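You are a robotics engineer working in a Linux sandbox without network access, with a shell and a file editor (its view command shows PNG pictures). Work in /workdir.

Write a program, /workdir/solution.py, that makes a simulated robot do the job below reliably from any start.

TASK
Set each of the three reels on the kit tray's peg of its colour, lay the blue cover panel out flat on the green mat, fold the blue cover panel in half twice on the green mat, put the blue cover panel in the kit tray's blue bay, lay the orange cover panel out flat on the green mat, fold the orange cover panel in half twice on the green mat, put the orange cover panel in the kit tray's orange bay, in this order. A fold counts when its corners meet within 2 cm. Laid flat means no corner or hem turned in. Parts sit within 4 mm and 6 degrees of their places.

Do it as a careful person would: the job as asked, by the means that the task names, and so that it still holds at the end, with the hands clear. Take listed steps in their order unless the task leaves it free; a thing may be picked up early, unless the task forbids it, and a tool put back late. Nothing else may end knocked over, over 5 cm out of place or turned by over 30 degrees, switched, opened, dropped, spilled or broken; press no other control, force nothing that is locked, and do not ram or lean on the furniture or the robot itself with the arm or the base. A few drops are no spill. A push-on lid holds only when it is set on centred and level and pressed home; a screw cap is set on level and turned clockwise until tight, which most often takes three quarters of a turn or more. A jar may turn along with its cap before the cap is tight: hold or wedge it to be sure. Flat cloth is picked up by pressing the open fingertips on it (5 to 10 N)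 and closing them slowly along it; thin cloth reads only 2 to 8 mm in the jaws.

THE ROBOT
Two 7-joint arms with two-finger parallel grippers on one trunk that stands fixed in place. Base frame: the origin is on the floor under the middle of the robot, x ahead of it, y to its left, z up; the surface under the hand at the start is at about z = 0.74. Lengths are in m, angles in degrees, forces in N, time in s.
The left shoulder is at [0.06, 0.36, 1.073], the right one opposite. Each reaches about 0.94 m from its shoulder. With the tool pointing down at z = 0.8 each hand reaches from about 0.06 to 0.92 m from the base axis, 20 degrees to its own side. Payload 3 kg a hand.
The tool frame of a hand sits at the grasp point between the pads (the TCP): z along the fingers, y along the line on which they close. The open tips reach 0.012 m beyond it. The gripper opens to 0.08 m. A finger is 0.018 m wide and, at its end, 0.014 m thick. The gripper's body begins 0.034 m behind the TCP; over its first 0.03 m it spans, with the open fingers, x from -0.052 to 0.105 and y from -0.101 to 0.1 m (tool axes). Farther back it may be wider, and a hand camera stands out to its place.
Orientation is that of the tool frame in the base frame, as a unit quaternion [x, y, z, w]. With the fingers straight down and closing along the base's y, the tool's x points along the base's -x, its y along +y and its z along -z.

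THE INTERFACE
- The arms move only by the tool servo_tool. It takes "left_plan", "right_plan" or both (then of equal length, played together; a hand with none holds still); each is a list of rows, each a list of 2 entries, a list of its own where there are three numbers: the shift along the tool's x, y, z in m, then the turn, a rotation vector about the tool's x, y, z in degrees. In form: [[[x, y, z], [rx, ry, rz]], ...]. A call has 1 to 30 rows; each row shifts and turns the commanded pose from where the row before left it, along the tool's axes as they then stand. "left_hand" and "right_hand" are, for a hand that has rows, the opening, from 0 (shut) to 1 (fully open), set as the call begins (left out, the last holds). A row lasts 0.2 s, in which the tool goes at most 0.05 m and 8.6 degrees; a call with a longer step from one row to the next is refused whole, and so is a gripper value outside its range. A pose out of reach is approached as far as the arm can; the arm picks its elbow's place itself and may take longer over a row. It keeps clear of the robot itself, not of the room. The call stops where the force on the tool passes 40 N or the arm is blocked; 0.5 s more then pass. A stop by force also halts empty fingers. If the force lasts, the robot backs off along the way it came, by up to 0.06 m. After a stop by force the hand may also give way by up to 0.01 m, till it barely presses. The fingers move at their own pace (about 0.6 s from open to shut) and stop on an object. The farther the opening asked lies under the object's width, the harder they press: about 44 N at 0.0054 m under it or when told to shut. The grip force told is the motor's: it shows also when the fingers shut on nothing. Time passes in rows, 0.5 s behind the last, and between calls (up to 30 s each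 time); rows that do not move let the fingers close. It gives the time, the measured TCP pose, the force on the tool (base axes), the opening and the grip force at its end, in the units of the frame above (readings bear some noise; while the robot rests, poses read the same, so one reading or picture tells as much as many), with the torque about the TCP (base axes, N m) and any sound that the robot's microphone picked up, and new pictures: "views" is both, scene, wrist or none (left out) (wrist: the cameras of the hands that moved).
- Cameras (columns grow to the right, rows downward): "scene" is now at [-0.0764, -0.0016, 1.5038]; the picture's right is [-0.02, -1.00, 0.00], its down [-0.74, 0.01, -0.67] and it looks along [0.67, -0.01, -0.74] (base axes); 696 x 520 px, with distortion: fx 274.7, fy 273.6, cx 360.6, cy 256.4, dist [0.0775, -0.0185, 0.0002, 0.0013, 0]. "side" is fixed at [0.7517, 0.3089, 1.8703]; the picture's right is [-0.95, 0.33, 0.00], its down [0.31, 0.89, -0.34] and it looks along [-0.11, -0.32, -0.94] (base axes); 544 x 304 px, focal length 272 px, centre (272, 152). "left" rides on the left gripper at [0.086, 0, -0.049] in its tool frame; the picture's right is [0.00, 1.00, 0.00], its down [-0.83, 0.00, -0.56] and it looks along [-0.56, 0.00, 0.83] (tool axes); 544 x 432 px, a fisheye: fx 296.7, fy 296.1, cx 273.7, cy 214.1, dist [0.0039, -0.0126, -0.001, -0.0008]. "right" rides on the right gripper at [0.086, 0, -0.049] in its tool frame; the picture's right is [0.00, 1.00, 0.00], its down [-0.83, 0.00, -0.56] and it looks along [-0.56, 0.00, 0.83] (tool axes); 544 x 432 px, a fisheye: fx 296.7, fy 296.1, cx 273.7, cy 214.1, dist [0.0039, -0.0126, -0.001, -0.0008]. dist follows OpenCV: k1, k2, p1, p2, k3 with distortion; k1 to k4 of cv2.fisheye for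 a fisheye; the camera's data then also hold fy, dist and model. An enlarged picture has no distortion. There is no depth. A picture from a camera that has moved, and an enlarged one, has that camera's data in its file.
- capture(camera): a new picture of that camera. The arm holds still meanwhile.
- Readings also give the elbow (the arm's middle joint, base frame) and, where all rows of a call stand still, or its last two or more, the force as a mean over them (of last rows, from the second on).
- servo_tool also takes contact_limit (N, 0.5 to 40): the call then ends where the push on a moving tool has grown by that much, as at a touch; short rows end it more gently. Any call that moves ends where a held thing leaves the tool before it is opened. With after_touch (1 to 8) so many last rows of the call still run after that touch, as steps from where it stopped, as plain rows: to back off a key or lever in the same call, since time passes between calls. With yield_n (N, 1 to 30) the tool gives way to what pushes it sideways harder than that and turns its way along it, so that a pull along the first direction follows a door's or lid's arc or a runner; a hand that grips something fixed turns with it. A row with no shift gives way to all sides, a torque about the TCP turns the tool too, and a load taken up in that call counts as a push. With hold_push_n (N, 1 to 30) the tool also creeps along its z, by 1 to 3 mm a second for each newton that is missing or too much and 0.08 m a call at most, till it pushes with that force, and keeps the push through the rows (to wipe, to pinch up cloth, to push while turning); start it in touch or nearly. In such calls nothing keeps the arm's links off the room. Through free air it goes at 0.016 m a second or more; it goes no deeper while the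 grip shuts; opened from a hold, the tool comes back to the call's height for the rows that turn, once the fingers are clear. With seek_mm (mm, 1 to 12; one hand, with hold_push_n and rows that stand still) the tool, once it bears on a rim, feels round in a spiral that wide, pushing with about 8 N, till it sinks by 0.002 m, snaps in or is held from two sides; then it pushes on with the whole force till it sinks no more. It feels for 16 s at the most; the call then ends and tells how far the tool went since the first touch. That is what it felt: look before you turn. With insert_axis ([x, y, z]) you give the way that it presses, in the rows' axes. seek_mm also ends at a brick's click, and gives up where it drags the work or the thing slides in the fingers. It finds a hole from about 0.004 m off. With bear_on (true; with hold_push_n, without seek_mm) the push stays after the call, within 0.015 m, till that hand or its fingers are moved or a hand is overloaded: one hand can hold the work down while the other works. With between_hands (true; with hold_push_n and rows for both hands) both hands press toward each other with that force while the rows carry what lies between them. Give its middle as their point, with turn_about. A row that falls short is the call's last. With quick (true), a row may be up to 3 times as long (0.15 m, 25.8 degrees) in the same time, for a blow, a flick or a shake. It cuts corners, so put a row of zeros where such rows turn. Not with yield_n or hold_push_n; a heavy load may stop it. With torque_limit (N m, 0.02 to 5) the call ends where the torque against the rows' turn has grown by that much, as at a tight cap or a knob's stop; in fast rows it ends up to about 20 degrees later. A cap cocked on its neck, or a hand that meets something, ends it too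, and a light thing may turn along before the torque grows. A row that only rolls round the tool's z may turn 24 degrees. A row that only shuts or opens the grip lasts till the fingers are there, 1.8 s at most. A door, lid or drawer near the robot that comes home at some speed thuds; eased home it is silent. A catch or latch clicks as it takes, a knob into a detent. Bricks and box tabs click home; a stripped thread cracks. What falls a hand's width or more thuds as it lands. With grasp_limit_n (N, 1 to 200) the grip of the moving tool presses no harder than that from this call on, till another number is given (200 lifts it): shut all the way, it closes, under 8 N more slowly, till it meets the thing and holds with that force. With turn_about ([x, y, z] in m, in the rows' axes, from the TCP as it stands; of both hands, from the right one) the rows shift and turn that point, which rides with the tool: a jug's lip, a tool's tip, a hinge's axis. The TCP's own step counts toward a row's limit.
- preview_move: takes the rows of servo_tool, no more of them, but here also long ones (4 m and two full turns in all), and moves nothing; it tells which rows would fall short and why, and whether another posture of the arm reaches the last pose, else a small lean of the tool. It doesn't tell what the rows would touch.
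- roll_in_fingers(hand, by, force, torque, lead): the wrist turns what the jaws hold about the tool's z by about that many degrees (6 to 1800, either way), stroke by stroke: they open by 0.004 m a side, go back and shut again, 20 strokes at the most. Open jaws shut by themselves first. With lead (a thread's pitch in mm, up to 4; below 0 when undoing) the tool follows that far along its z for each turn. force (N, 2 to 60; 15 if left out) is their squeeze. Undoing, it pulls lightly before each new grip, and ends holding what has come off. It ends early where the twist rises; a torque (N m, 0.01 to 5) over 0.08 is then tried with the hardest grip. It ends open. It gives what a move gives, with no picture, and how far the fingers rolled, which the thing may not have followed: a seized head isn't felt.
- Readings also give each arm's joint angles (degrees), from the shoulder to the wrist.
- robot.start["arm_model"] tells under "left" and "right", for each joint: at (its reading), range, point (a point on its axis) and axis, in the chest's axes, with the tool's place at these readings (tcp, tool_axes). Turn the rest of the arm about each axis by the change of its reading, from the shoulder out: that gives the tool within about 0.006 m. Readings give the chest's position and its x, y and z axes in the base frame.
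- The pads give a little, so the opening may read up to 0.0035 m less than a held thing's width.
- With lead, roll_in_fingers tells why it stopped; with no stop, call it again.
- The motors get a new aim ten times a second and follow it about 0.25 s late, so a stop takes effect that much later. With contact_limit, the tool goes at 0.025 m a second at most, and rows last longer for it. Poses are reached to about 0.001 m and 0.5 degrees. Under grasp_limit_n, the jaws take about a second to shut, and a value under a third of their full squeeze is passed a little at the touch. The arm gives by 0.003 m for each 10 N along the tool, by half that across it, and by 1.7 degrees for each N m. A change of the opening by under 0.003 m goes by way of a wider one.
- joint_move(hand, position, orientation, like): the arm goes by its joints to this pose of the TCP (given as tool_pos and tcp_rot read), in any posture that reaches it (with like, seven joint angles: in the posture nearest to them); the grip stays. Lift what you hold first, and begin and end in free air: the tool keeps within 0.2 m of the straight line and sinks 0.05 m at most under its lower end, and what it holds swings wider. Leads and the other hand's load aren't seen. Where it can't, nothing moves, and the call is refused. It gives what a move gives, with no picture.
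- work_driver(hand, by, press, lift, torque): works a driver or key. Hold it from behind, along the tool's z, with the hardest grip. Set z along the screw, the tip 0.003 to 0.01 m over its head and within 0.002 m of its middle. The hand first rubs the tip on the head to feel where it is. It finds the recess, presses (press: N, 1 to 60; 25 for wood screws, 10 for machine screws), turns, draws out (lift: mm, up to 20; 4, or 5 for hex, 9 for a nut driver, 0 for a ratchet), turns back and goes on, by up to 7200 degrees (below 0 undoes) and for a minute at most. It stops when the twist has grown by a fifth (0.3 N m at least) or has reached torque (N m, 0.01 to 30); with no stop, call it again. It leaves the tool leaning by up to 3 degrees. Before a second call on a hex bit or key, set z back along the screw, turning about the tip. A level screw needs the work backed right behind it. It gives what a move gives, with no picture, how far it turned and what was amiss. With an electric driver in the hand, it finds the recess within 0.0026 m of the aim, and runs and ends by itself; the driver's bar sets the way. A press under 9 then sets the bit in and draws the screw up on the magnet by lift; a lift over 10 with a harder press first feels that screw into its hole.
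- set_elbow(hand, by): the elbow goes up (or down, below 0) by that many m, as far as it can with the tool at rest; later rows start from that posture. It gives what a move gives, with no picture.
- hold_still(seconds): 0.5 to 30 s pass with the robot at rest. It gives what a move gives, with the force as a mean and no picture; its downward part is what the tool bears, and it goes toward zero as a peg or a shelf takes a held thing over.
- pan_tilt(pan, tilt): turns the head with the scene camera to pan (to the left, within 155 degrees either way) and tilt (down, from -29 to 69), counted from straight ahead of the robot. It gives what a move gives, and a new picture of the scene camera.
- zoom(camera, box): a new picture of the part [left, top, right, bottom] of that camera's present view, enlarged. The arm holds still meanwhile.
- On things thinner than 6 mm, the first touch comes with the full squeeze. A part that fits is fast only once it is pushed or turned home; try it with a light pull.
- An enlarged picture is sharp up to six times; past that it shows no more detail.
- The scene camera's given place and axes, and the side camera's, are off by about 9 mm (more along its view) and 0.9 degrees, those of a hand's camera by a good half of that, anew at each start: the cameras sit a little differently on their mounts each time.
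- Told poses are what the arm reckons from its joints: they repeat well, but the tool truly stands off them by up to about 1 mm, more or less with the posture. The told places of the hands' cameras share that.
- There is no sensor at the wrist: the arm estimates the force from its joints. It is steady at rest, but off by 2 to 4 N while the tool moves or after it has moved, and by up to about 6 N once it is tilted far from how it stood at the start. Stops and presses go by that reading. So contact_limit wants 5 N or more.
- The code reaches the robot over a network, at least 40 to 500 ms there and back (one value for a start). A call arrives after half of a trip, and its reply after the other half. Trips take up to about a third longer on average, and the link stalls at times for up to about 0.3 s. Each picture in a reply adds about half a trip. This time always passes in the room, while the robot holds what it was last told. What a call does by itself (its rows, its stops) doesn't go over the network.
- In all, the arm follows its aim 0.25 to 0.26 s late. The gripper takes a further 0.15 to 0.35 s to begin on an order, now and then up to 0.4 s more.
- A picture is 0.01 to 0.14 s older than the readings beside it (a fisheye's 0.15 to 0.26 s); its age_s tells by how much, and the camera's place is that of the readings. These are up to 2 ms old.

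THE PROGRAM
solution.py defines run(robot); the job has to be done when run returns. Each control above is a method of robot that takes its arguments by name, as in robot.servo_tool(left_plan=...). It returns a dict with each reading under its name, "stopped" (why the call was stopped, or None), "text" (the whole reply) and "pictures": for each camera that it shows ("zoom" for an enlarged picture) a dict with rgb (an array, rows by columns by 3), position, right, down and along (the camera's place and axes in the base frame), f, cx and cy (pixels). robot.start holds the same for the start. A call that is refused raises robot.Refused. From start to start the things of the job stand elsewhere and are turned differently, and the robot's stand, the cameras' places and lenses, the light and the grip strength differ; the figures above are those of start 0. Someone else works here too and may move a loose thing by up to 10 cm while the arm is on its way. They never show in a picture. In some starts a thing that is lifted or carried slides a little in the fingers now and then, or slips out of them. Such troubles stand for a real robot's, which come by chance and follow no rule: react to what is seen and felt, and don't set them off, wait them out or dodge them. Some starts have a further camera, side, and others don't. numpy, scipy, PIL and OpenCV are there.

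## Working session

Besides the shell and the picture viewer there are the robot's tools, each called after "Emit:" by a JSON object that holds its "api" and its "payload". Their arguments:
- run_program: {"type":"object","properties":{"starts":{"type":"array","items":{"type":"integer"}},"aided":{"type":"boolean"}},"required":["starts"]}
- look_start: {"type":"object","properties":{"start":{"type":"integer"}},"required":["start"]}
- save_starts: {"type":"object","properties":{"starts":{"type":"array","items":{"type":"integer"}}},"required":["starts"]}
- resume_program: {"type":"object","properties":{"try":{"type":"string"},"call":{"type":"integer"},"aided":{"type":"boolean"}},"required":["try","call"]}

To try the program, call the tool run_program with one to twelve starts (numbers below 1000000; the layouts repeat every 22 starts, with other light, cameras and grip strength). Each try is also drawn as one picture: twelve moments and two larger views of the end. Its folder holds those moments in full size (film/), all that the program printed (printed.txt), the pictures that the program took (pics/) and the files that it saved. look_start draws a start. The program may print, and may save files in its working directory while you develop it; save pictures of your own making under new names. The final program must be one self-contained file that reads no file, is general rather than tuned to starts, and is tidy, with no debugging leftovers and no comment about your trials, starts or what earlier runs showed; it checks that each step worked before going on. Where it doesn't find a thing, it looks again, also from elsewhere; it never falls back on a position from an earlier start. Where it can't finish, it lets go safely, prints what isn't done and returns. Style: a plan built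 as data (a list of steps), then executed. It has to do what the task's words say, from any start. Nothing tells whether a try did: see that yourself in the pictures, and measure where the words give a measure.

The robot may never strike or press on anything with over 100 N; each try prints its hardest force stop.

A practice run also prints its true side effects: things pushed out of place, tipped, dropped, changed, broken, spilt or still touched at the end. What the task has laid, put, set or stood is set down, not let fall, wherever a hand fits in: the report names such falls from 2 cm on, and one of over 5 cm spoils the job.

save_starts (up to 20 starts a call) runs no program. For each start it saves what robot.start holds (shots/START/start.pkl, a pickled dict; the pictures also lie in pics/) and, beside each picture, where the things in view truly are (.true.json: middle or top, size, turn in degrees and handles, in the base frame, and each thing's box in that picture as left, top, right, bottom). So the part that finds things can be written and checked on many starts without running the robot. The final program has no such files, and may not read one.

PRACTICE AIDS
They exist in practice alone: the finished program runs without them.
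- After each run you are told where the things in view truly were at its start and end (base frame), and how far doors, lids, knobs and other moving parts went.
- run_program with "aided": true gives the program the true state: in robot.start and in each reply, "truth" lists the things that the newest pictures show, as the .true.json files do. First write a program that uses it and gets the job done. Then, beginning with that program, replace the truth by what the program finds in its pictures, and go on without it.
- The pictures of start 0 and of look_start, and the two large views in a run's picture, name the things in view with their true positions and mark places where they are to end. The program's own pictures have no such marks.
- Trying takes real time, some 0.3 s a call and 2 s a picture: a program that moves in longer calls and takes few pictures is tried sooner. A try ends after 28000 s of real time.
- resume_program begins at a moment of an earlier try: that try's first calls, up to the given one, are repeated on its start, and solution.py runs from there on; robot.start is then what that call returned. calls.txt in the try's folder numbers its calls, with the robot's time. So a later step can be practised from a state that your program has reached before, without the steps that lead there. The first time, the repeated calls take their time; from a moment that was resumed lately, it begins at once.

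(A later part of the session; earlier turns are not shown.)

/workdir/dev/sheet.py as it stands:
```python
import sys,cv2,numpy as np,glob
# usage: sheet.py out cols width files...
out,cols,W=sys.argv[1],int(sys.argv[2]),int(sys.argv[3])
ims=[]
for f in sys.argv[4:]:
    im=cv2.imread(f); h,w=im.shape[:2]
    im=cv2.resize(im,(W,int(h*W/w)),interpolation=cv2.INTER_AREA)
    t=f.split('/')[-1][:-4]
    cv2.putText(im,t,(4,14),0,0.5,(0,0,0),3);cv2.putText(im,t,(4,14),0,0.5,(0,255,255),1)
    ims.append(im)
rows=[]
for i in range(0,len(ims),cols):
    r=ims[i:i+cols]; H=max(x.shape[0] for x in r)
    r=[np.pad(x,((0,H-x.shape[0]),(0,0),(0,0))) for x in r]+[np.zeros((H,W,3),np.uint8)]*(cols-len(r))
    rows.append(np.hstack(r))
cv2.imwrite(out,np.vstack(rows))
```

Emit:
{"api": "run_program", "payload": {"starts": [18], "aided": true}}

```text
start 18: the program ran to its end; ended at 18 s after 13 calls; force stops 0; side effects: none; picture: runs/004_start18/film.png
truly, at the start (base frame, m): kit tray middle [0.573, -0.461, 0.775], turned 93.0 degrees; orange thread reel middle [0.721, -0.237, 0.765], turned -95.0 degrees; blue thread reel middle [0.789, -0.08, 0.765], turned 156.0 degrees; elastic reel middle [0.707, -0.064, 0.757], turned -94.0 degrees; blue cover panel middle [0.401, 0.231, 0.738], its own corners [[0.272, 0.398, 0.693], [0.281, 0.058, 0.713], [0.547, 0.068, 0.742], [0.524, 0.409, 0.741]], 98% lying open; green mat top [0.49, -0.085, 0.742], turned -90.0 degrees; kit tray's blue bay top [0.688, -0.454, 0.744], turned 93.0 degrees; orange cover panel middle [0.664, 0.266, 0.741], its own corners [[0.789, 0.074, 0.74], [0.827, 0.413, 0.74], [0.548, 0.452, 0.741], [0.51, 0.113, 0.743]], 100% lying open; kit tray's orange bay top [0.458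, -0.467, 0.744], turned 93.0 degrees
truly, at the end (base frame, m): kit tray middle [0.573, -0.461, 0.775], turned 93.0 degrees; orange thread reel middle [0.721, -0.237, 0.765], turned -95.0 degrees; blue thread reel middle [0.789, -0.08, 0.765], turned 156.0 degrees; elastic reel middle [0.707, -0.064, 0.757], turned -94.0 degrees; blue cover panel middle [0.401, 0.231, 0.738], its own corners [[0.272, 0.398, 0.693], [0.281, 0.058, 0.713], [0.547, 0.068, 0.742], [0.524, 0.409, 0.741]], 98% lying open; green mat top [0.49, -0.085, 0.742], turned -90.0 degrees; kit tray's blue bay top [0.688, -0.454, 0.744], turned 93.0 degrees; orange cover panel middle [0.713, 0.326, 0.74], its own corners [[0.835, 0.131, 0.74], [0.878, 0.47, 0.74], [0.599, 0.513, 0.741], [0.556, 0.175, 0.74]], 100% lying open; kit tray's orange bay top [0.458, -0.467, 0.744], turned 93.0 degrees
truly, parts that move: top grey cabinet drawer slides from 0 (shut) to 315 (open) mm: 0 at the start, 0 to 0 on the way, 0 at the end; second grey cabinet drawer slides from 0 (shut) to 315 (open) mm: 0 at the start, 0 to 0 on the way, 0 at the end
[1] over t=5.4 wall=4 stop=None 
     left: [0.6998, 0.3996, 0.7908] F=[-0.9, -0.4, 0.3] w=0.0799 g=0.0 
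     right: [0.4498, -0.1505, 0.9494] F=[0.3, -2.0, 0.3] w=0.0197 g=0.0
[2] near t=6.4 wall=6 stop=None 
     left: [0.7002, 0.4004, 0.7544] F=[-0.4, -0.8, 0.7] w=0.0799 g=0.1 
     right: [0.4501, -0.1503, 0.9496] F=[0.0, -1.1, -0.8] w=0.0197 g=0.0
[3] press t=8.0 wall=12 stop=None 
     left: [0.7006, 0.4007, 0.7534] F=[-0.1, -0.9, 4.6] w=0.0799 g=0.2 
     right: [0.45, -0.1504, 0.9496] F=[-1.1, 0.7, -0.9] w=0.0197 g=0.1
[4] drag t=9.8 wall=25 stop=None 
     left: [0.7509, 0.4597, 0.7536] F=[-2.4, -1.3, 7.9] w=0.0799 g=0.1 
     right: [0.4499, -0.1505, 0.9497] F=[-1.7, 0.3, 0.0] w=0.0197 g=0.1
-- orange dragged t 10.8
   TRUE {'name': 'blue cover panel', 'centre': [0.401, 0.231, 0.738], 'top_z': 0.744, 'own_corners': [[0.272, 0.398, 0.693], [0.281, 0.058, 0.713], [0.547, 0.068, 0.742], [0.524, 0.409, 0.741]], 'lies_open': 0.98}
   TRUE {'name': 'orange cover panel', 'centre': [0.713, 0.326, 0.74], 'top_z': 0.742, 'own_corners': [[0.835, 0.131, 0.74], [0.878, 0.47, 0.74], [0.599, 0.513, 0.741], [0.556, 0.175, 0.74]], 'lies_open': 1.0}
[7] over blue t=14.2 wall=35 stop=None 
     left: [0.666, 0.3227, 0.8177] F=[0.1, 1.7, 2.0] w=0.02 g=0.0 
     right: [0.4089, -0.0608, 0.931] F=[1.3, -1.6, 0.9] w=0.0197 g=0.1
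[8] near t=14.9 wall=37 stop=None 
     left: [0.6655, 0.3226, 0.8177] F=[0.3, 1.3, 2.1] w=0.02 g=0.2 
     right: [0.4044, -0.0518, 0.9193] F=[0.1, -1.8, 0.2] w=0.0197 g=0.1
[9] press t=16.5 wall=38 stop=None 
     left: [0.6654, 0.3225, 0.8126] F=[-0.2, 0.7, 1.2] w=0.02 g=0.0 
     right: [0.4048, -0.0515, 0.9097] F=[0.6, -0.3, 2.1] w=0.0197 g=0.1
[10] drag t=17.3 wall=40 stop=None 
     left: [0.6653, 0.3228, 0.8124] F=[-0.3, 1.5, 1.5] w=0.02 g=0.0 
     right: [0.4089, -0.0698, 0.9095] F=[-0.4, 1.1, -0.2] w=0.0197 g=0.0
-- blue dragged t 18.2
   TRUE {'name': 'blue cover panel', 'centre': [0.401, 0.231, 0.738], 'top_z': 0.744, 'own_corners': [[0.272, 0.398, 0.693], [0.281, 0.058, 0.713], [0.547, 0.068, 0.742], [0.524, 0.409, 0.741]], 'lies_open': 0.98}
   TRUE {'name': 'orange cover panel', 'centre': [0.713, 0.326, 0.74], 'top_z': 0.742, 'own_corners': [[0.835, 0.131, 0.74], [0.878, 0.47, 0.74], [0.599, 0.513, 0.741], [0.556, 0.175, 0.74]], 'lies_open': 1.0}
```

```bash
cd /workdir; cat > dev/lib0.py <<'E'
import math, time, pickle
import numpy as np, cv2
from scipy.spatial.transform import Rotation as Rot
DOWN = Rot.from_quat([0, 1, 0, 0])
def rot(q):
    return Rot.from_euler('z', q[3], degrees=True) * DOWN * Rot.from_euler('y', q[4], degrees=True) * Rot.from_euler('x', q[5], degrees=True)
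def P(xy, z, yaw=0, pitch=0, roll=0): return np.array([xy[0], xy[1], z, yaw, pitch, roll], float)
class Bot:
    def __init__(s, robot):
        s.r = robot; s.last = dict(robot.start); s.n = 0; s.t0=time.time()
    def upd(s, rep):
        s.last.update(rep); s.n += 1; return rep
    def q(s, h):
        R = Rot.from_quat(s.last[h + '_tcp_rot'])
        M = R.as_matrix(); y = M[:,1]
        yaw = np.degrees(np.arctan2(-y[0], y[1]))
        e = (DOWN.inv() * Rot.from_euler('z', -yaw, degrees=True) * R).as_euler('YXZ', degrees=True)
        if h == 'left' and yaw > 120: yaw -= 360
        if h == 'right' and yaw < -120: yaw += 360
        return np.array([*s.last[h + '_tool_pos'], yaw, e[0], e[1]])
    def show(s, tag='', hands=('left','right')):
        L = s.last
        print(f"[{s.n}] {tag} t={L['time_s']} wall={time.time()-s.t0:.0f} {(L.get('stopped') or '')[:90]}", *[f"| {h[0]} {np.round(s.q(h)[:3],4).tolist()} F={L[h+'_ft_force']} w={L[h+'_gripper_width']}" for h in hands], flush=True)
    def truth(s, key='panel'):
        for t in s.last.get('truth', []):
            if key in t['name']:
                C = np.array(t['own_corners']); D = np.linalg.norm(C[:,None]-C[None],axis=2)
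                print('   TRUE', t['name'][:6], t['centre'], t['own_corners'], 'top', t['top_z'], 'open', t['lies_open'], 'd(mm)', [int(1000*D[i,j]) for i,j in ((0,1),(1,2),(2,3),(3,0),(0,2),(1,3))])
    def move(s, left=None, right=None, step=0.045, turn=8.0, tail=0, **kw):
        ways = {h: [s.q(h)] + [np.array(x, float) for x in w] for h, w in (('left', left), ('right', right)) if w is not None}
        rows = {h: [] for h in ways}
        cur = {h: (w[0][:3], Rot.from_quat(s.last[h + '_tcp_rot'])) for h, w in ways.items()}
        for k in range(1, len(next(iter(ways.values())))):
            n = 1
            for w in ways.values():
                d = w[k] - w[k-1]
                n = max(n, math.ceil(np.linalg.norm(d[:3]) / step - 1e-6), math.ceil(np.linalg.norm(d[3:]) / turn - 1e-6))
            for h, w in ways.items():
                for i in range(1, n + 1):
                    q = w[k-1] + (w[k] - w[k-1]) * i / n; p, R = cur[h]; R2 = rot(q)
                    rows[h].append([R.inv().apply(q[:3] - p).tolist(), np.degrees((R.inv() * R2).as_rotvec()).tolist()]); cur[h] = (q[:3], R2)
        for h in rows: rows[h] += [[[0,0,0],[0,0,0]]] * tail
        N = len(next(iter(rows.values())))
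        for i in range(0, N, 30):
            rep = s.upd(s.r.servo_tool(**{h + '_plan': r[i:i+30] for h, r in rows.items()}, **kw))
            if rep['stopped']: print('STOP', rep['stopped']); break
        for h, w in ways.items():
            if np.linalg.norm(s.q(h)[:2] - w[-1][:2]) > 0.008 and not rep['stopped']:
                print('SHORT', h, np.round(s.q(h),3), np.round(w[-1],3), [l for l in rep['text'].split('\n') if not l.startswith(('left_','right_','chest','head','time'))]); raise SystemExit
        return rep
    def rel(s, hands, d, **kw):
        d = np.r_[d, np.zeros(6-len(d))]
        return s.move(**{h: [s.q(h) + d] for h in hands}, **kw)
    def still(s, hands, n=1, **kw):
        return s.upd(s.r.servo_tool(**{h + '_plan': [[[0,0,0],[0,0,0]]] * n for h in hands}, **kw))
    def cap(s, cam):
        return s.upd(s.r.capture(camera=cam))['pictures'][cam]
    def zoom(s, cam, box):
        return s.upd(s.r.zoom(camera=cam, box=box))['pictures']['zoom']
def T(b, name):
    for t in b.last['truth']:
        if t['name'] == name: return t
def snap(b, tag, box=None, key='panel'):
    p = b.cap('scene') if box is None else b.zoom('scene', box)
    print('--', tag, 't', b.last['time_s'], 'call', b.n); b.truth(key); return p
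def press(b, hands, n=5, force=6):
    return b.still(hands, n, hold_push_n=force)
BOTH=['left','right']
E
cat > dev/e2.py <<'E'
BOX=[160,150,460,375]
def run(robot):
    b = Bot(robot)
    p=[0.70,0.40]
    b.move(left=[P(p,0.89,-90),P(p,0.79,-90)], right=[P([0.5,-0.2],1.0),P([0.42,-0.15],0.95,0)], left_hand=1.0, right_hand=0.25)
    b.move(left=[P(p,0.755,-90)], step=0.02)
    press(b,['left'],3)
    b.rel(['left'],[0.05,0.06,0], step=0.02, hold_push_n=5); b.show('drag')
    b.rel(['left'],[0,0,0.06])
    L=[0.525,0.09]; R=[0.345,0.08]
    b.move(left=[P(L,0.83,-90),P(L,0.80,-90)], right=[P(R,0.9,0),P(R,0.8,0)], left_hand=0.25); b.show('over blue')
    b.rel(BOTH,[0,0,-0.043], step=0.02); b.show('near')
    press(b,BOTH); b.show('press')
    b.rel(BOTH,[0.083,-0.32,0], step=0.025, hold_push_n=5); b.show('drag')
    b.cap('left')
    b.rel(BOTH,[0,0,0.1])
    b.move(left=[P([0.55,0.25],1.0,-90)], right=[P([0.55,-0.35],1.0,90)])
    snap(b,'blue dragged',BOX)
E
cat dev/lib0.py dev/e2.py > solution.py
```

```text
(no output)
```

Emit:
{"api": "run_program", "payload": {"starts": [18], "aided": true}}

```text
start 18: the program ran to its end; ended at 22 s after 13 calls; force stops 1, the hardest at 40 N; side effects: none; picture: runs/005_start18/film.png
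truly, at the start (base frame, m): kit tray middle [0.573, -0.461, 0.775], turned 93.0 degrees; orange thread reel middle [0.721, -0.237, 0.765], turned -95.0 degrees; blue thread reel middle [0.789, -0.08, 0.765], turned 156.0 degrees; elastic reel middle [0.707, -0.064, 0.757], turned -94.0 degrees; blue cover panel middle [0.401, 0.231, 0.738], its own corners [[0.272, 0.398, 0.693], [0.281, 0.058, 0.713], [0.547, 0.068, 0.742], [0.524, 0.409, 0.741]], 98% lying open; green mat top [0.49, -0.085, 0.742], turned -90.0 degrees; kit tray's blue bay top [0.688, -0.454, 0.744], turned 93.0 degrees; orange cover panel middle [0.664, 0.266, 0.741], its own corners [[0.789, 0.074, 0.74], [0.827, 0.413, 0.74], [0.548, 0.452, 0.741], [0.51, 0.113, 0.743]], 100% lying open; kit tray's orange bay top [0.458, -0.467, 0.744], turned 93.0 degrees
truly, at the end (base frame, m): kit tray middle [0.573, -0.461, 0.775], turned 93.0 degrees; orange thread reel middle [0.721, -0.237, 0.765], turned -95.0 degrees; blue thread reel middle [0.789, -0.08, 0.765], turned 156.0 degrees; elastic reel middle [0.707, -0.064, 0.757], turned -94.0 degrees; blue cover panel middle [0.412, 0.071, 0.74], its own corners [[0.275, 0.203, 0.673], [0.317, -0.123, 0.74], [0.583, -0.061, 0.742], [0.497, 0.27, 0.741]], 98% lying open; green mat top [0.49, -0.085, 0.742], turned -90.0 degrees; kit tray's blue bay top [0.688, -0.454, 0.744], turned 93.0 degrees; orange cover panel middle [0.713, 0.326, 0.74], its own corners [[0.837, 0.133, 0.74], [0.876, 0.472, 0.74], [0.597, 0.512, 0.741], [0.558, 0.173, 0.74]], 100% lying open; kit tray's orange bay top [0.458, -0.467, 0.744], turned 93.0 degrees
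truly, parts that move: top grey cabinet drawer slides from 0 (shut) to 315 (open) mm: 0 at the start, 0 to 0 on the way, 0 at the end; second grey cabinet drawer slides from 0 (shut) to 315 (open) mm: 0 at the start, 0 to 0 on the way, 0 at the end
[4] drag t=7.2 wall=10  | l [0.7494, 0.4602, 0.7534] F=[-0.6, -0.9, 6.2] w=0.0799 | r [0.4193, -0.1499, 0.9501] F=[0.0, -0.9, -0.5] w=0.0197
[6] over blue t=12.7 wall=16  | l [0.5259, 0.0889, 0.8003] F=[-0.1, 0.4, 2.5] w=0.02 | r [0.3451, 0.0805, 0.8001] F=[-2.0, -0.3, 1.3] w=0.0197
[7] near t=14.0 wall=19  | l [0.5265, 0.0884, 0.7575] F=[0.3, -0.5, 1.6] w=0.02 | r [0.345, 0.0805, 0.757] F=[-0.5, -0.1, 1.1] w=0.0197
[8] press t=15.6 wall=26  | l [0.5269, 0.0891, 0.7552] F=[0.4, 0.6, 6.8] w=0.02 | r [0.3454, 0.0807, 0.7553] F=[-1.7, -2.1, 3.9] w=0.0197
STOP stopped in row 9 (left hand): the force on the tool passed its limit at 40 N (the readings are from after the stop); the commanded pose is now the measured one
[9] drag t=17.9 wall=48 stopped in row 9 (left hand): the force on the tool passed its limit at 40 N (the readings | l [0.5689, -0.0787, 0.7545] F=[0.0, 0.1, 0.7] w=0.02 | r [0.3891, -0.0864, 0.7557] F=[-1.1, 0.4, -0.6] w=0.0197
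-- blue dragged t 22.2 call 13
   TRUE blue c [0.412, 0.071, 0.74] [[0.275, 0.203, 0.673], [0.317, -0.123, 0.74], [0.583, -0.061, 0.742], [0.497, 0.27, 0.741]] top 0.749 open 0.98 d(mm) [335, 273, 341, 241, 411, 432]
   TRUE orange [0.713, 0.326, 0.74] [[0.837, 0.133, 0.74], [0.876, 0.472, 0.74], [0.597, 0.512, 0.741], [0.558, 0.173, 0.74]] top 0.742 open 1.0 d(mm) [341, 281, 341, 281, 448, 436]
```

```bash
cd /workdir; P=runs/005_start18; ls $P/pics $P/film | tr '\n' ' '; python3 dev/sheet.py dev/s.png 3 440 $P/film/0[6-8]* $P/pics/01*.png
```

```text
runs/005_start18/film: 00_0s.png 01_0s.png 02_6s.png 03_6s.png 04_6s.png 05_13s.png 06_13s.png 07_18s.png 08_18s.png 09_18s.png 10_22s.png 11_22s.png  runs/005_start18/pics: 000_left.json 000_left.png 000_right.json 000_right.png 000_scene.json 000_scene.png 000_side.json 000_side.png 013_left.json 013_left.png 016_zoom.json 016_zoom.png 
```

View /workdir/dev/s.png

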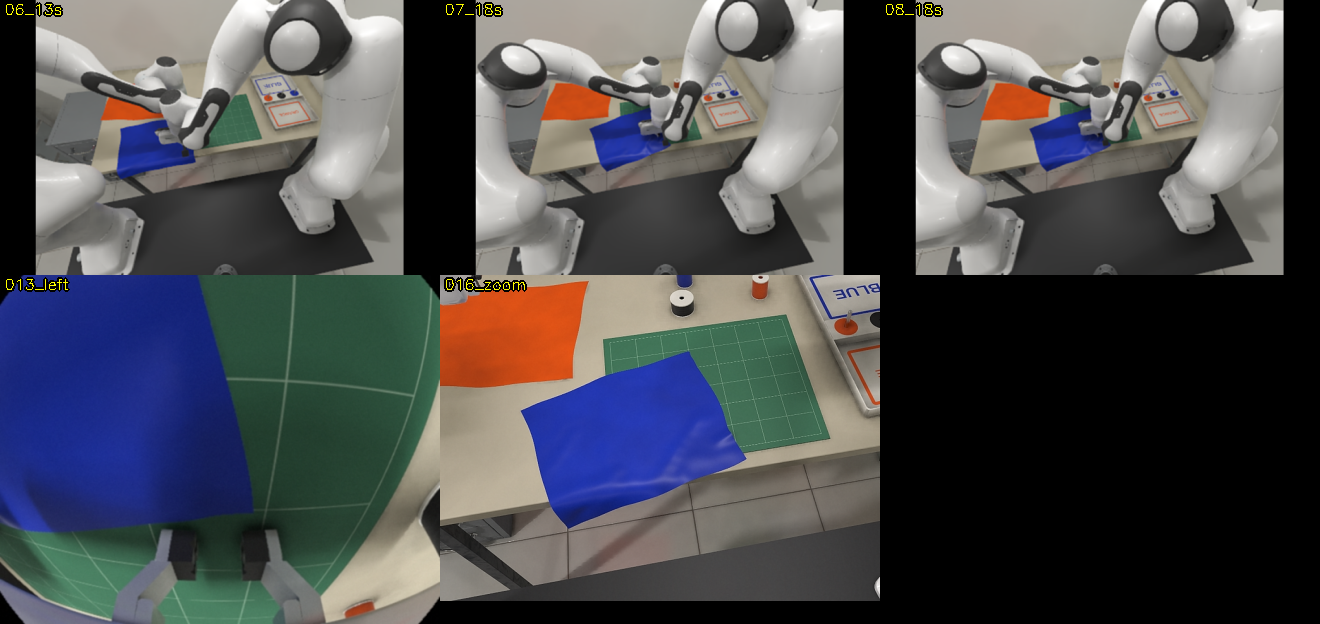

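```bash
cd /workdir; cat > dev/e3.py <<'E'
BOX=[160,150,460,375]
def run(robot):
    b = Bot(robot)
    press(b,BOTH,4,9); b.show('press')
    for i in range(4):
        b.rel(BOTH,np.array([0.083,-0.32,0])/4, step=0.015); b.show('drag')
    b.cap('left')
    b.rel(BOTH,[0,0,0.1])
    b.move(left=[P([0.55,0.25],1.0,-90)], right=[P([0.55,-0.35],1.0,90)])
    snap(b,'blue dragged',BOX,'blue cover')
E
cat dev/lib0.py dev/e3.py > solution.py
```

```text
(no output)
```

Emit:
{"api": "resume_program", "payload": {"try": "runs/005_start18", "call": 8, "aided": true}}

```text
start 18: the program ran to its end; ended at 29 s after 9 calls; force stops 1, the hardest at 40 N; side effects: none; picture: runs/006_start18/film.png
truly, at the start (base frame, m): kit tray middle [0.573, -0.461, 0.775], turned 93.0 degrees; orange thread reel middle [0.721, -0.237, 0.765], turned -95.0 degrees; blue thread reel middle [0.789, -0.08, 0.765], turned 156.0 degrees; elastic reel middle [0.707, -0.064, 0.757], turned -94.0 degrees; blue cover panel middle [0.401, 0.231, 0.738], its own corners [[0.272, 0.398, 0.693], [0.281, 0.058, 0.713], [0.547, 0.068, 0.742], [0.524, 0.409, 0.741]], 98% lying open; green mat top [0.49, -0.085, 0.742], turned -90.0 degrees; kit tray's blue bay top [0.688, -0.454, 0.744], turned 93.0 degrees; orange cover panel middle [0.664, 0.266, 0.741], its own corners [[0.789, 0.074, 0.74], [0.827, 0.413, 0.74], [0.548, 0.452, 0.741], [0.51, 0.113, 0.743]], 100% lying open; kit tray's orange bay top [0.458, -0.467, 0.744], turned 93.0 degrees
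truly, at the end (base frame, m): kit tray middle [0.573, -0.461, 0.775], turned 93.0 degrees; orange thread reel middle [0.721, -0.237, 0.765], turned -95.0 degrees; blue thread reel middle [0.789, -0.08, 0.765], turned 156.0 degrees; elastic reel middle [0.707, -0.064, 0.757], turned -94.0 degrees; blue cover panel middle [0.402, 0.193, 0.738], its own corners [[0.276, 0.352, 0.683], [0.283, 0.013, 0.726], [0.555, 0.04, 0.742], [0.514, 0.379, 0.741]], 97% lying open; green mat top [0.49, -0.085, 0.742], turned -90.0 degrees; kit tray's blue bay top [0.688, -0.454, 0.744], turned 93.0 degrees; orange cover panel middle [0.713, 0.326, 0.74], its own corners [[0.837, 0.133, 0.74], [0.876, 0.472, 0.74], [0.597, 0.512, 0.741], [0.558, 0.173, 0.74]], 100% lying open; kit tray's orange bay top [0.458, -0.467, 0.744], turned 93.0 degrees
truly, parts that move: top grey cabinet drawer slides from 0 (shut) to 315 (open) mm: 0 at the start, 0 to 0 on the way, 0 at the end; second grey cabinet drawer slides from 0 (shut) to 315 (open) mm: 0 at the start, 0 to 0 on the way, 0 at the end
[1] press t=16.9 wall=3  | l [0.5269, 0.0891, 0.755] F=[1.4, 1.0, 8.9] w=0.02 | r [0.3455, 0.0804, 0.7554] F=[-2.5, -4.2, 11.6] w=0.0197
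STOP stopped in row 4 (left hand): the force on the tool passed its limit at 40 N (the readings are from after the stop); the commanded pose is now the measured one
[2] drag t=18.2 wall=8 stopped in row 4 (left hand): the force on the tool passed its limit at 40 N (the readings | l [0.5342, 0.0602, 0.755] F=[-0.5, 0.8, 3.6] w=0.02 | r [0.3532, 0.0526, 0.7554] F=[-1.0, 1.7, 2.5] w=0.0194
[3] drag t=20.0 wall=14  | l [0.5557, -0.0196, 0.7541] F=[-0.4, 0.3, 1.0] w=0.02 | r [0.3736, -0.0265, 0.7555] F=[-0.6, -0.4, -1.3] w=0.0197
[4] drag t=22.0 wall=15  | l [0.5765, -0.0994, 0.7552] F=[-1.4, 0.9, 1.8] w=0.02 | r [0.3937, -0.1065, 0.7562] F=[0.3, 0.4, 0.3] w=0.0197
[5] drag t=24.2 wall=17  | l [0.598, -0.1794, 0.7543] F=[-0.5, -0.1, -0.3] w=0.02 | r [0.4143, -0.1857, 0.7562] F=[-0.4, 0.7, -1.7] w=0.0197
-- blue dragged t 28.5 call 9
   TRUE blue c [0.402, 0.193, 0.738] [[0.276, 0.352, 0.683], [0.283, 0.013, 0.726], [0.555, 0.04, 0.742], [0.514, 0.379, 0.741]] top 0.745 open 0.97 d(mm) [341, 273, 341, 246, 422, 433]
```

```bash
cd /workdir; cat > dev/e3.py <<'E'
BOX=[160,150,460,375]
def run(robot):
    b = Bot(robot)
    b.still(BOTH,3,hold_push_n=7,left_hand=0.0,right_hand=0.0); b.show('pinch')
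    b.rel(BOTH,[0,0,0.02],step=0.01); b.show('lift')
    b.cap('left'); b.cap('right')
    b.rel(BOTH,[0.09,0,0], step=0.02); b.show('drag')
    b.rel(BOTH,[-0.007,-0.32,0], step=0.025); b.show('drag')
    b.cap('left'); b.truth('blue cover')
    b.rel(BOTH,[0,0,-0.018],step=0.01); b.show('down')
    b.still(BOTH,4,left_hand=0.3,right_hand=0.3); b.show('open')
    b.rel(BOTH,[0,0,0.04],step=0.01); b.show('up')
    b.cap('left'); b.cap('right')
    b.rel(BOTH,[0,0,0.06])
    b.move(left=[P([0.55,0.25],1.0,-90)], right=[P([0.55,-0.35],1.0,90)])
    snap(b,'blue dragged',BOX,'blue cover')
E
cat dev/lib0.py dev/e3.py > solution.py
```

```text
(no output)
```

Emit:
{"api": "resume_program", "payload": {"try": "runs/005_start18", "call": 8, "aided": true}}

```text
start 18: the program ran to its end; ended at 25 s after 5 calls; force stops 0; side effects: none; picture: runs/007_start18/film.png
truly, at the start (base frame, m): kit tray middle [0.573, -0.461, 0.775], turned 93.0 degrees; orange thread reel middle [0.721, -0.237, 0.765], turned -95.0 degrees; blue thread reel middle [0.789, -0.08, 0.765], turned 156.0 degrees; elastic reel middle [0.707, -0.064, 0.757], turned -94.0 degrees; blue cover panel middle [0.401, 0.231, 0.738], its own corners [[0.272, 0.398, 0.693], [0.281, 0.058, 0.713], [0.547, 0.068, 0.742], [0.524, 0.409, 0.741]], 98% lying open; green mat top [0.49, -0.085, 0.742], turned -90.0 degrees; kit tray's blue bay top [0.688, -0.454, 0.744], turned 93.0 degrees; orange cover panel middle [0.664, 0.266, 0.741], its own corners [[0.789, 0.074, 0.74], [0.827, 0.413, 0.74], [0.548, 0.452, 0.741], [0.51, 0.113, 0.743]], 100% lying open; kit tray's orange bay top [0.458, -0.467, 0.744], turned 93.0 degrees
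truly, at the end (base frame, m): kit tray middle [0.573, -0.461, 0.775], turned 93.0 degrees; orange thread reel middle [0.721, -0.237, 0.765], turned -95.0 degrees; blue thread reel middle [0.789, -0.08, 0.765], turned 156.0 degrees; elastic reel middle [0.707, -0.064, 0.757], turned -94.0 degrees; blue cover panel middle [0.4, 0.228, 0.738], its own corners [[0.276, 0.394, 0.688], [0.282, 0.054, 0.714], [0.546, 0.069, 0.742], [0.52, 0.408, 0.741]], 96% lying open; green mat top [0.49, -0.085, 0.742], turned -90.0 degrees; kit tray's blue bay top [0.688, -0.454, 0.744], turned 93.0 degrees; orange cover panel middle [0.713, 0.326, 0.74], its own corners [[0.837, 0.133, 0.74], [0.876, 0.472, 0.74], [0.597, 0.512, 0.741], [0.558, 0.173, 0.74]], 100% lying open; kit tray's orange bay top [0.458, -0.467, 0.744], turned 93.0 degrees
[1] pinch t=21.5 wall=26  | l [0.5268, 0.0886, 0.755] F=[-0.8, 2.2, 6.4] w=0.0014 | r [0.3459, 0.0801, 0.7554] F=[0.0, -2.2, 5.0] w=0.0
[2] lift t=22.5 wall=31  | l [0.5264, 0.0894, 0.7724] F=[0.9, 0.4, 2.0] w=0.0011 | r [0.3459, 0.08, 0.7722] F=[-0.2, 0.5, -2.0] w=0.0
SHORT right [ 0.423  0.08   0.773  0.    -0.115 -0.115] [ 0.436  0.08   0.772 -0.114 -0.114 -0.115] ['right hand out of reach, approached as far as the arm can: row 5 (row 5: the arm would meet the other arm; short by 0.012 m and 0.0 degrees)', "left joints allow a turn about the tool's z of: [180.0, -140.0]", "right joints allow a turn about the tool's z of: [110.0, -300.0]"]
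```

```bash
cd /workdir; cat > dev/last.sh <<'E'
#!/bin/bash
# contact sheet of the newest run's own pictures
R=$(ls -d runs/* | sort | tail -1); [ -n "$3" ] && R=$(ls -d runs/$3*)
python3 dev/sheet.py dev/s.png ${1:-3} ${2:-400} $(ls $R/pics/*.png | grep -v /000_)
E
chmod +x dev/last.sh; dev/last.sh
```

```text
(no output)
```

View /workdir/dev/s.png

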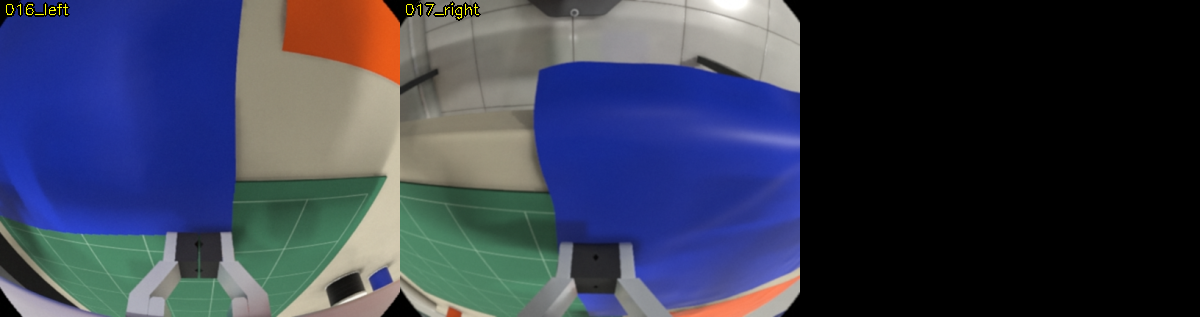

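```bash
cd /workdir; cat > dev/e3.py <<'E'
def run(robot):
    b = Bot(robot); H=['left']
    b.still(BOTH,1)
    for xy,w in (([0.66,0.40],0.03),([0.66,0.25],0.04),([0.76,0.38],0.05),([0.76,0.25],0.06)):
        b.move(left=[P(xy,0.80),P(xy,0.77)],left_hand=w/0.08)
        b.move(left=[P(xy,0.7545)],step=0.01)
        press(b,H,4,7); b.show('press',H)
        b.still(H,1,hold_push_n=7,left_hand=0.0); b.show(f'pinch {w}',H)
        b.rel(H,[0,0,0.025],step=0.01); b.show('lift',H); print(b.last['left_grasp_force'])
        b.cap('left'); b.truth('orange cover')
        b.move(left=[P(xy,0.7545)],step=0.01)
        press(b,H,3,6); b.show('press',H)
        b.still(H,4,left_hand=min(1,(w+0.01)/0.08)); b.show('open',H)
        b.rel(H,[0,0,0.05],step=0.02)
        b.cap('left'); b.truth('orange cover')
E
cat dev/lib0.py dev/e3.py > solution.py
```

```text
(no output)
```

Emit:
{"api": "resume_program", "payload": {"try": "runs/005_start18", "call": 5, "aided": true}}

```text
start 18: the program ran to its end; ended at 80 s after 45 calls; force stops 0; side effects: none; picture: runs/008_start18/film.png
truly, at the start (base frame, m): kit tray middle [0.573, -0.461, 0.775], turned 93.0 degrees; orange thread reel middle [0.721, -0.237, 0.765], turned -95.0 degrees; blue thread reel middle [0.789, -0.08, 0.765], turned 156.0 degrees; elastic reel middle [0.707, -0.064, 0.757], turned -94.0 degrees; blue cover panel middle [0.401, 0.231, 0.738], its own corners [[0.272, 0.398, 0.693], [0.281, 0.058, 0.713], [0.547, 0.068, 0.742], [0.524, 0.409, 0.741]], 98% lying open; green mat top [0.49, -0.085, 0.742], turned -90.0 degrees; kit tray's blue bay top [0.688, -0.454, 0.744], turned 93.0 degrees; orange cover panel middle [0.664, 0.266, 0.741], its own corners [[0.789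, 0.074, 0.74], [0.827, 0.413, 0.74], [0.548, 0.452, 0.741], [0.51, 0.113, 0.743]], 100% lying open; kit tray's orange bay top [0.458, -0.467, 0.744], turned 93.0 degrees
truly, at the end (base frame, m): kit tray middle [0.573, -0.461, 0.775], turned 93.0 degrees; orange thread reel middle [0.721, -0.237, 0.765], turned -95.0 degrees; blue thread reel middle [0.789, -0.08, 0.765], turned 156.0 degrees; elastic reel middle [0.707, -0.064, 0.757], turned -94.0 degrees; blue cover panel middle [0.401, 0.231, 0.738], its own corners [[0.272, 0.398, 0.693], [0.281, 0.058, 0.713], [0.547, 0.068, 0.742], [0.524, 0.409, 0.741]], 98% lying open; green mat top [0.49, -0.085, 0.742], turned -90.0 degrees; kit tray's blue bay top [0.688, -0.454, 0.744], turned 93.0 degrees; orange cover panel middle [0.719, 0.311, 0.743], its own corners [[0.847, 0.134, 0.74], [0.869, 0.451, 0.74], [0.591, 0.483, 0.741], [0.605, 0.145, 0.74]], 93% lying open; kit tray's orange bay top [0.458, -0.467, 0.744], turned 93.0 degrees
truly, parts that move: top grey cabinet drawer slides from 0 (shut) to 315 (open) mm: 0 at the start, 0 to 0 on the way, 0 at the end; second grey cabinet drawer slides from 0 (shut) to 315 (open) mm: 0 at the start, 0 to 0 on the way, 0 at the end
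[0.87, 0.469, 0.74], [0.59, 0.494, 0.741], [0.562, 0.162, 0.74]] top 0.752 open 1.0 d(mm) [342, 281, 333, 282, 444, 434]
[15] press t=32.0 wall=51  | l [0.6608, 0.2499, 0.7535] F=[-2.2, -0.6, 8.2] w=0.04
[16] pinch 0.04 t=37.5 wall=62  | l [0.6606, 0.2499, 0.7536] F=[1.2, -0.1, 7.1] w=0.0022
[17] lift t=38.7 wall=65  | l [0.6599, 0.25, 0.7754] F=[0.0, 0.5, 0.6] w=0.0019
7.8
   TRUE orange [0.708, 0.309, 0.745] [[0.813, 0.118, 0.74], [0.861, 0.457, 0.74], [0.58, 0.478, 0.741], [0.608, 0.155, 0.74]] top 0.774 open 0.91 d(mm) [342, 281, 324, 208, 428, 393]
[20] press t=41.2 wall=71  | l [0.6606, 0.25, 0.7536] F=[-0.8, 0.8, 5.1] w=0.0019
[21] open t=43.5 wall=74  | l [0.6605, 0.25, 0.7539] F=[-0.4, 0.5, 1.4] w=0.0497
   TRUE orange [0.709, 0.306, 0.741] [[0.829, 0.118, 0.74], [0.861, 0.459, 0.74], [0.58, 0.479, 0.741], [0.592, 0.14, 0.74]] top 0.756 open 0.97 d(mm) [342, 281, 339, 238, 438, 417]
[26] press t=48.7 wall=82  | l [0.7602, 0.3785, 0.7534] F=[-1.5, 0.3, 8.2] w=0.0497
[27] pinch 0.05 t=54.3 wall=93  | l [0.7603, 0.3779, 0.7535] F=[-0.4, 1.0, 7.0] w=0.0019
[28] lift t=55.5 wall=96  | l [0.7595, 0.378, 0.7752] F=[-0.2, 1.3, 0.2] w=0.0019
9.4
   TRUE orange [0.714, 0.317, 0.745] [[0.855, 0.151, 0.74], [0.856, 0.447, 0.74], [0.598, 0.49, 0.741], [0.589, 0.154, 0.74]] top 0.776 open 0.91 d(mm) [296, 261, 336, 266, 425, 396]
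[31] press t=58.0 wall=102  | l [0.7604, 0.3808, 0.7534] F=[-1.6, 0.0, 5.5] w=0.0019
[32] open t=64.6 wall=112  | l [0.7604, 0.3808, 0.7535] F=[0.2, 0.3, 0.1] w=0.0605
   TRUE orange [0.713, 0.318, 0.741] [[0.848, 0.138, 0.74], [0.859, 0.474, 0.74], [0.584, 0.489, 0.741], [0.587, 0.151, 0.74]] top 0.754 open 0.97 d(mm) [336, 275, 338, 261, 439, 422]
[37] press t=69.8 wall=120  | l [0.7605, 0.2501, 0.7533] F=[-0.2, -0.6, 6.5] w=0.0602
[38] pinch 0.06 t=72.2 wall=125  | l [0.7608, 0.2503, 0.7534] F=[0.9, -0.2, 6.4] w=0.0022
[39] lift t=73.5 wall=128  | l [0.7593, 0.2507, 0.7759] F=[0.0, 0.6, 0.5] w=0.0022
41.0
   TRUE orange [0.722, 0.311, 0.747] [[0.851, 0.182, 0.74], [0.872, 0.444, 0.74], [0.597, 0.477, 0.741], [0.627, 0.149, 0.74]] top 0.797 open 0.83 d(mm) [262, 276, 329, 226, 389, 383]
[42] press t=76.1 wall=135  | l [0.7609, 0.2501, 0.7535] F=[-3.0, 1.9, 5.6] w=0.0022
[43] open t=78.5 wall=139  | l [0.7607, 0.2502, 0.7536] F=[-1.4, 1.1, 0.2] w=0.0699
   TRUE orange [0.719, 0.311, 0.743] [[0.847, 0.134, 0.74], [0.869, 0.451, 0.74], [0.591, 0.483, 0.741], [0.605, 0.145, 0.74]] top 0.761 open 0.93 d(mm) [317, 279, 338, 242, 432, 404]
```

```bash
cd /workdir; dev/last.sh 4 330
```

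```text
(no output)
```

View /workdir/dev/s.png

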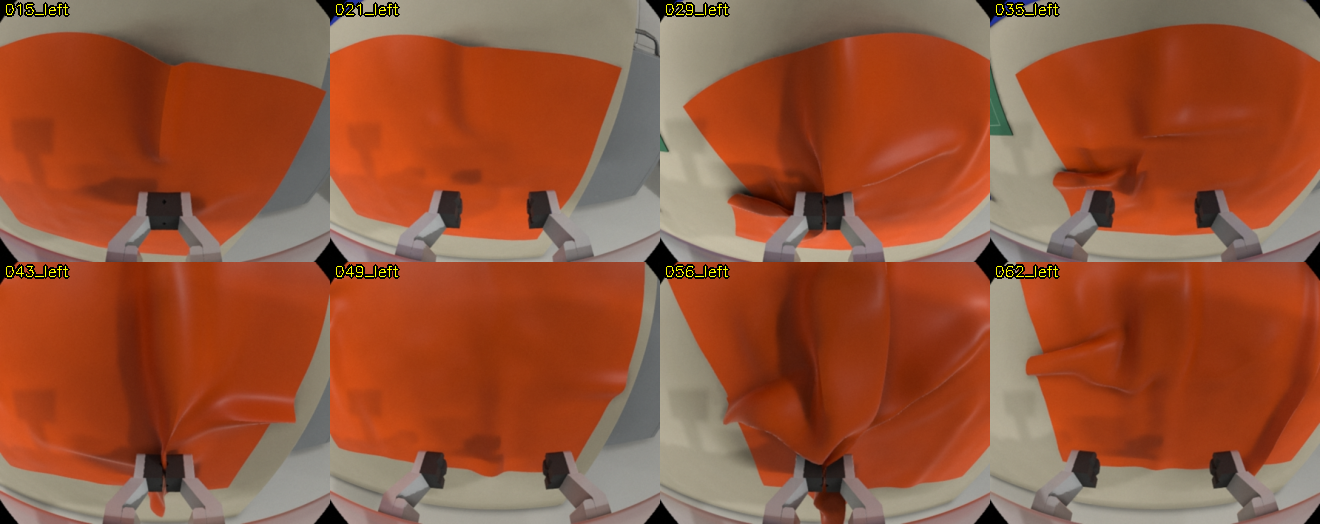

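```bash
cd /workdir
grep -E "pinch|open t" runs/008_start18/printed.txt | cut -c1-150 | head -3
cat > dev/e3.py <<'E'
def run(robot):
    b = Bot(robot); H=['left']
    b.still(BOTH,1); b.cap('left'); C=np.array(T(b,'orange cover panel')['own_corners'])[:,:2]
    # near edge: corners 2 (left) and 3 (right)
    for frac,w,ins in ((0.93,0.05,0.005),(0.2,0.06,0.0),(0.55,0.05,0.015)):
        b.cap('left'); C=np.array(T(b,'orange cover panel')['own_corners'])[:,:2]
        e=C[3]-C[2]; n=np.array([-e[1],e[0]])/np.linalg.norm(e); yaw=np.degrees(np.arctan2(n[1],n[0]))-90
        xy=C[2]+frac*e+n*ins
        b.move(left=[P(xy,0.80,yaw),P(xy,0.77,yaw)],left_hand=w/0.08)
        b.move(left=[P(xy,0.7545,yaw)],step=0.01)
        press(b,H,3,7); b.show('press',H)
        r=b.still(H,1,hold_push_n=7,left_hand=0.0); b.show(f'pinch {w}',H); print(r['left_grasp_force'], r['text'].split('\n')[-1][:200])
        b.cap('left')
        b.rel(H,[0,0,0.025],step=0.01); b.show('lift',H); print(b.last['left_grasp_force'])
        b.cap('left')
        b.move(left=[P(xy-0.03*n,0.757,yaw)],step=0.01)
        b.still(H,1,left_hand=0.3); b.show('open',H)
        b.rel(H,[0,0,0.05],step=0.02)
E
cat dev/lib0.py dev/e3.py > solution.py
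```

```text
[5] pinch 0.03 t=20.4 wall=28  | l [0.6603, 0.4006, 0.7533] F=[0.3, 1.7, 7.0] w=0.0
[10] open t=26.5 wall=43  | l [0.6604, 0.4007, 0.7535] F=[-0.7, 1.0, 1.9] w=0.04
[16] pinch 0.04 t=37.5 wall=62  | l [0.6606, 0.2499, 0.7536] F=[1.2, -0.1, 7.1] w=0.0022
```

Emit:
{"api": "resume_program", "payload": {"try": "runs/005_start18", "call": 5, "aided": true}}

```text
start 18: the program ran to its end; ended at 45 s after 35 calls; force stops 0; side effects: none; picture: runs/009_start18/film.png
truly, at the start (base frame, m): kit tray middle [0.573, -0.461, 0.775], turned 93.0 degrees; orange thread reel middle [0.721, -0.237, 0.765], turned -95.0 degrees; blue thread reel middle [0.789, -0.08, 0.765], turned 156.0 degrees; elastic reel middle [0.707, -0.064, 0.757], turned -94.0 degrees; blue cover panel middle [0.401, 0.231, 0.738], its own corners [[0.272, 0.398, 0.693], [0.281, 0.058, 0.713], [0.547, 0.068, 0.742], [0.524, 0.409, 0.741]], 98% lying open; green mat top [0.49, -0.085, 0.742], turned -90.0 degrees; kit tray's blue bay top [0.688, -0.454, 0.744], turned 93.0 degrees; orange cover panel middle [0.664, 0.266, 0.741], its own corners [[0.789, 0.074, 0.74], [0.827, 0.413, 0.74], [0.548, 0.452, 0.741], [0.51, 0.113, 0.743]], 100% lying open; kit tray's orange bay top [0.458, -0.467, 0.744], turned 93.0 degrees
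truly, at the end (base frame, m): kit tray middle [0.573, -0.461, 0.775], turned 93.0 degrees; orange thread reel middle [0.721, -0.237, 0.765], turned -95.0 degrees; blue thread reel middle [0.789, -0.08, 0.765], turned 156.0 degrees; elastic reel middle [0.707, -0.064, 0.757], turned -94.0 degrees; blue cover panel middle [0.432, 0.239, 0.742], its own corners [[0.294, 0.416, 0.74], [0.294, 0.074, 0.74], [0.575, 0.078, 0.742], [0.523, 0.399, 0.743]], 91% lying open; green mat top [0.49, -0.085, 0.742], turned -90.0 degrees; kit tray's blue bay top [0.688, -0.454, 0.744], turned 93.0 degrees; orange cover panel middle [0.595, 0.34, 0.743], its own corners [[0.72, 0.151, 0.74], [0.747, 0.492, 0.74], [0.466, 0.508, 0.74], [0.488, 0.218, 0.741]], 93% lying open; kit tray's orange bay top [0.458, -0.467, 0.744], turned 93.0 degrees
truly, parts that move: top grey cabinet drawer slides from 0 (shut) to 315 (open) mm: 0 at the start, 0 to 0 on the way, 0 at the end; second grey cabinet drawer slides from 0 (shut) to 315 (open) mm: 0 at the start, 0 to 0 on the way, 0 at the end
[6] press t=14.1 wall=10  | l [0.5657, 0.1964, 0.7535] F=[-0.9, 1.5, 6.1] w=0.0502
[7] pinch 0.05 t=15.4 wall=14  | l [0.5655, 0.1962, 0.7534] F=[-1.0, 1.5, 7.3] w=0.0016
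40.3 head pan, tilt: [-10.6, 57.1]
[9] lift t=16.9 wall=18  | l [0.565, 0.1967, 0.7765] F=[-1.2, 2.0, 0.4] w=0.0016
40.2
[12] open t=19.6 wall=28  | l [0.5363, 0.1995, 0.7566] F=[0.9, 0.6, 1.0] w=0.0238
[17] press t=26.6 wall=41  | l [0.5773, 0.447, 0.7531] F=[-1.6, -0.9, 6.2] w=0.0597
[18] pinch 0.06 t=28.4 wall=50  | l [0.5776, 0.4472, 0.7531] F=[-0.6, -0.9, 8.9] w=0.0016
40.9 head pan, tilt: [-10.6, 57.1]
[20] lift t=29.7 wall=58  | l [0.5772, 0.4473, 0.775] F=[-0.4, 1.8, 1.3] w=0.0016
41.0
[23] open t=32.4 wall=66  | l [0.5474, 0.4514, 0.7575] F=[-0.6, -0.6, 1.8] w=0.0238
[28] press t=37.3 wall=75  | l [0.534, 0.3332, 0.7539] F=[-1.4, 0.5, 6.0] w=0.0497
[29] pinch 0.05 t=39.5 wall=84  | l [0.5337, 0.333, 0.7545] F=[-0.3, 0.0, 7.9] w=0.0081
25.2 head pan, tilt: [-10.6, 57.1]
[31] lift t=41.3 wall=92  | l [0.5333, 0.3329, 0.776] F=[0.5, -0.4, 0.5] w=0.0024
41.5
[34] open t=44.0 wall=105  | l [0.5027, 0.3342, 0.757] F=[0.8, -0.1, 2.5] w=0.0243
```

```bash
cd /workdir; dev/last.sh 4 330
```

```text
(no output)
```

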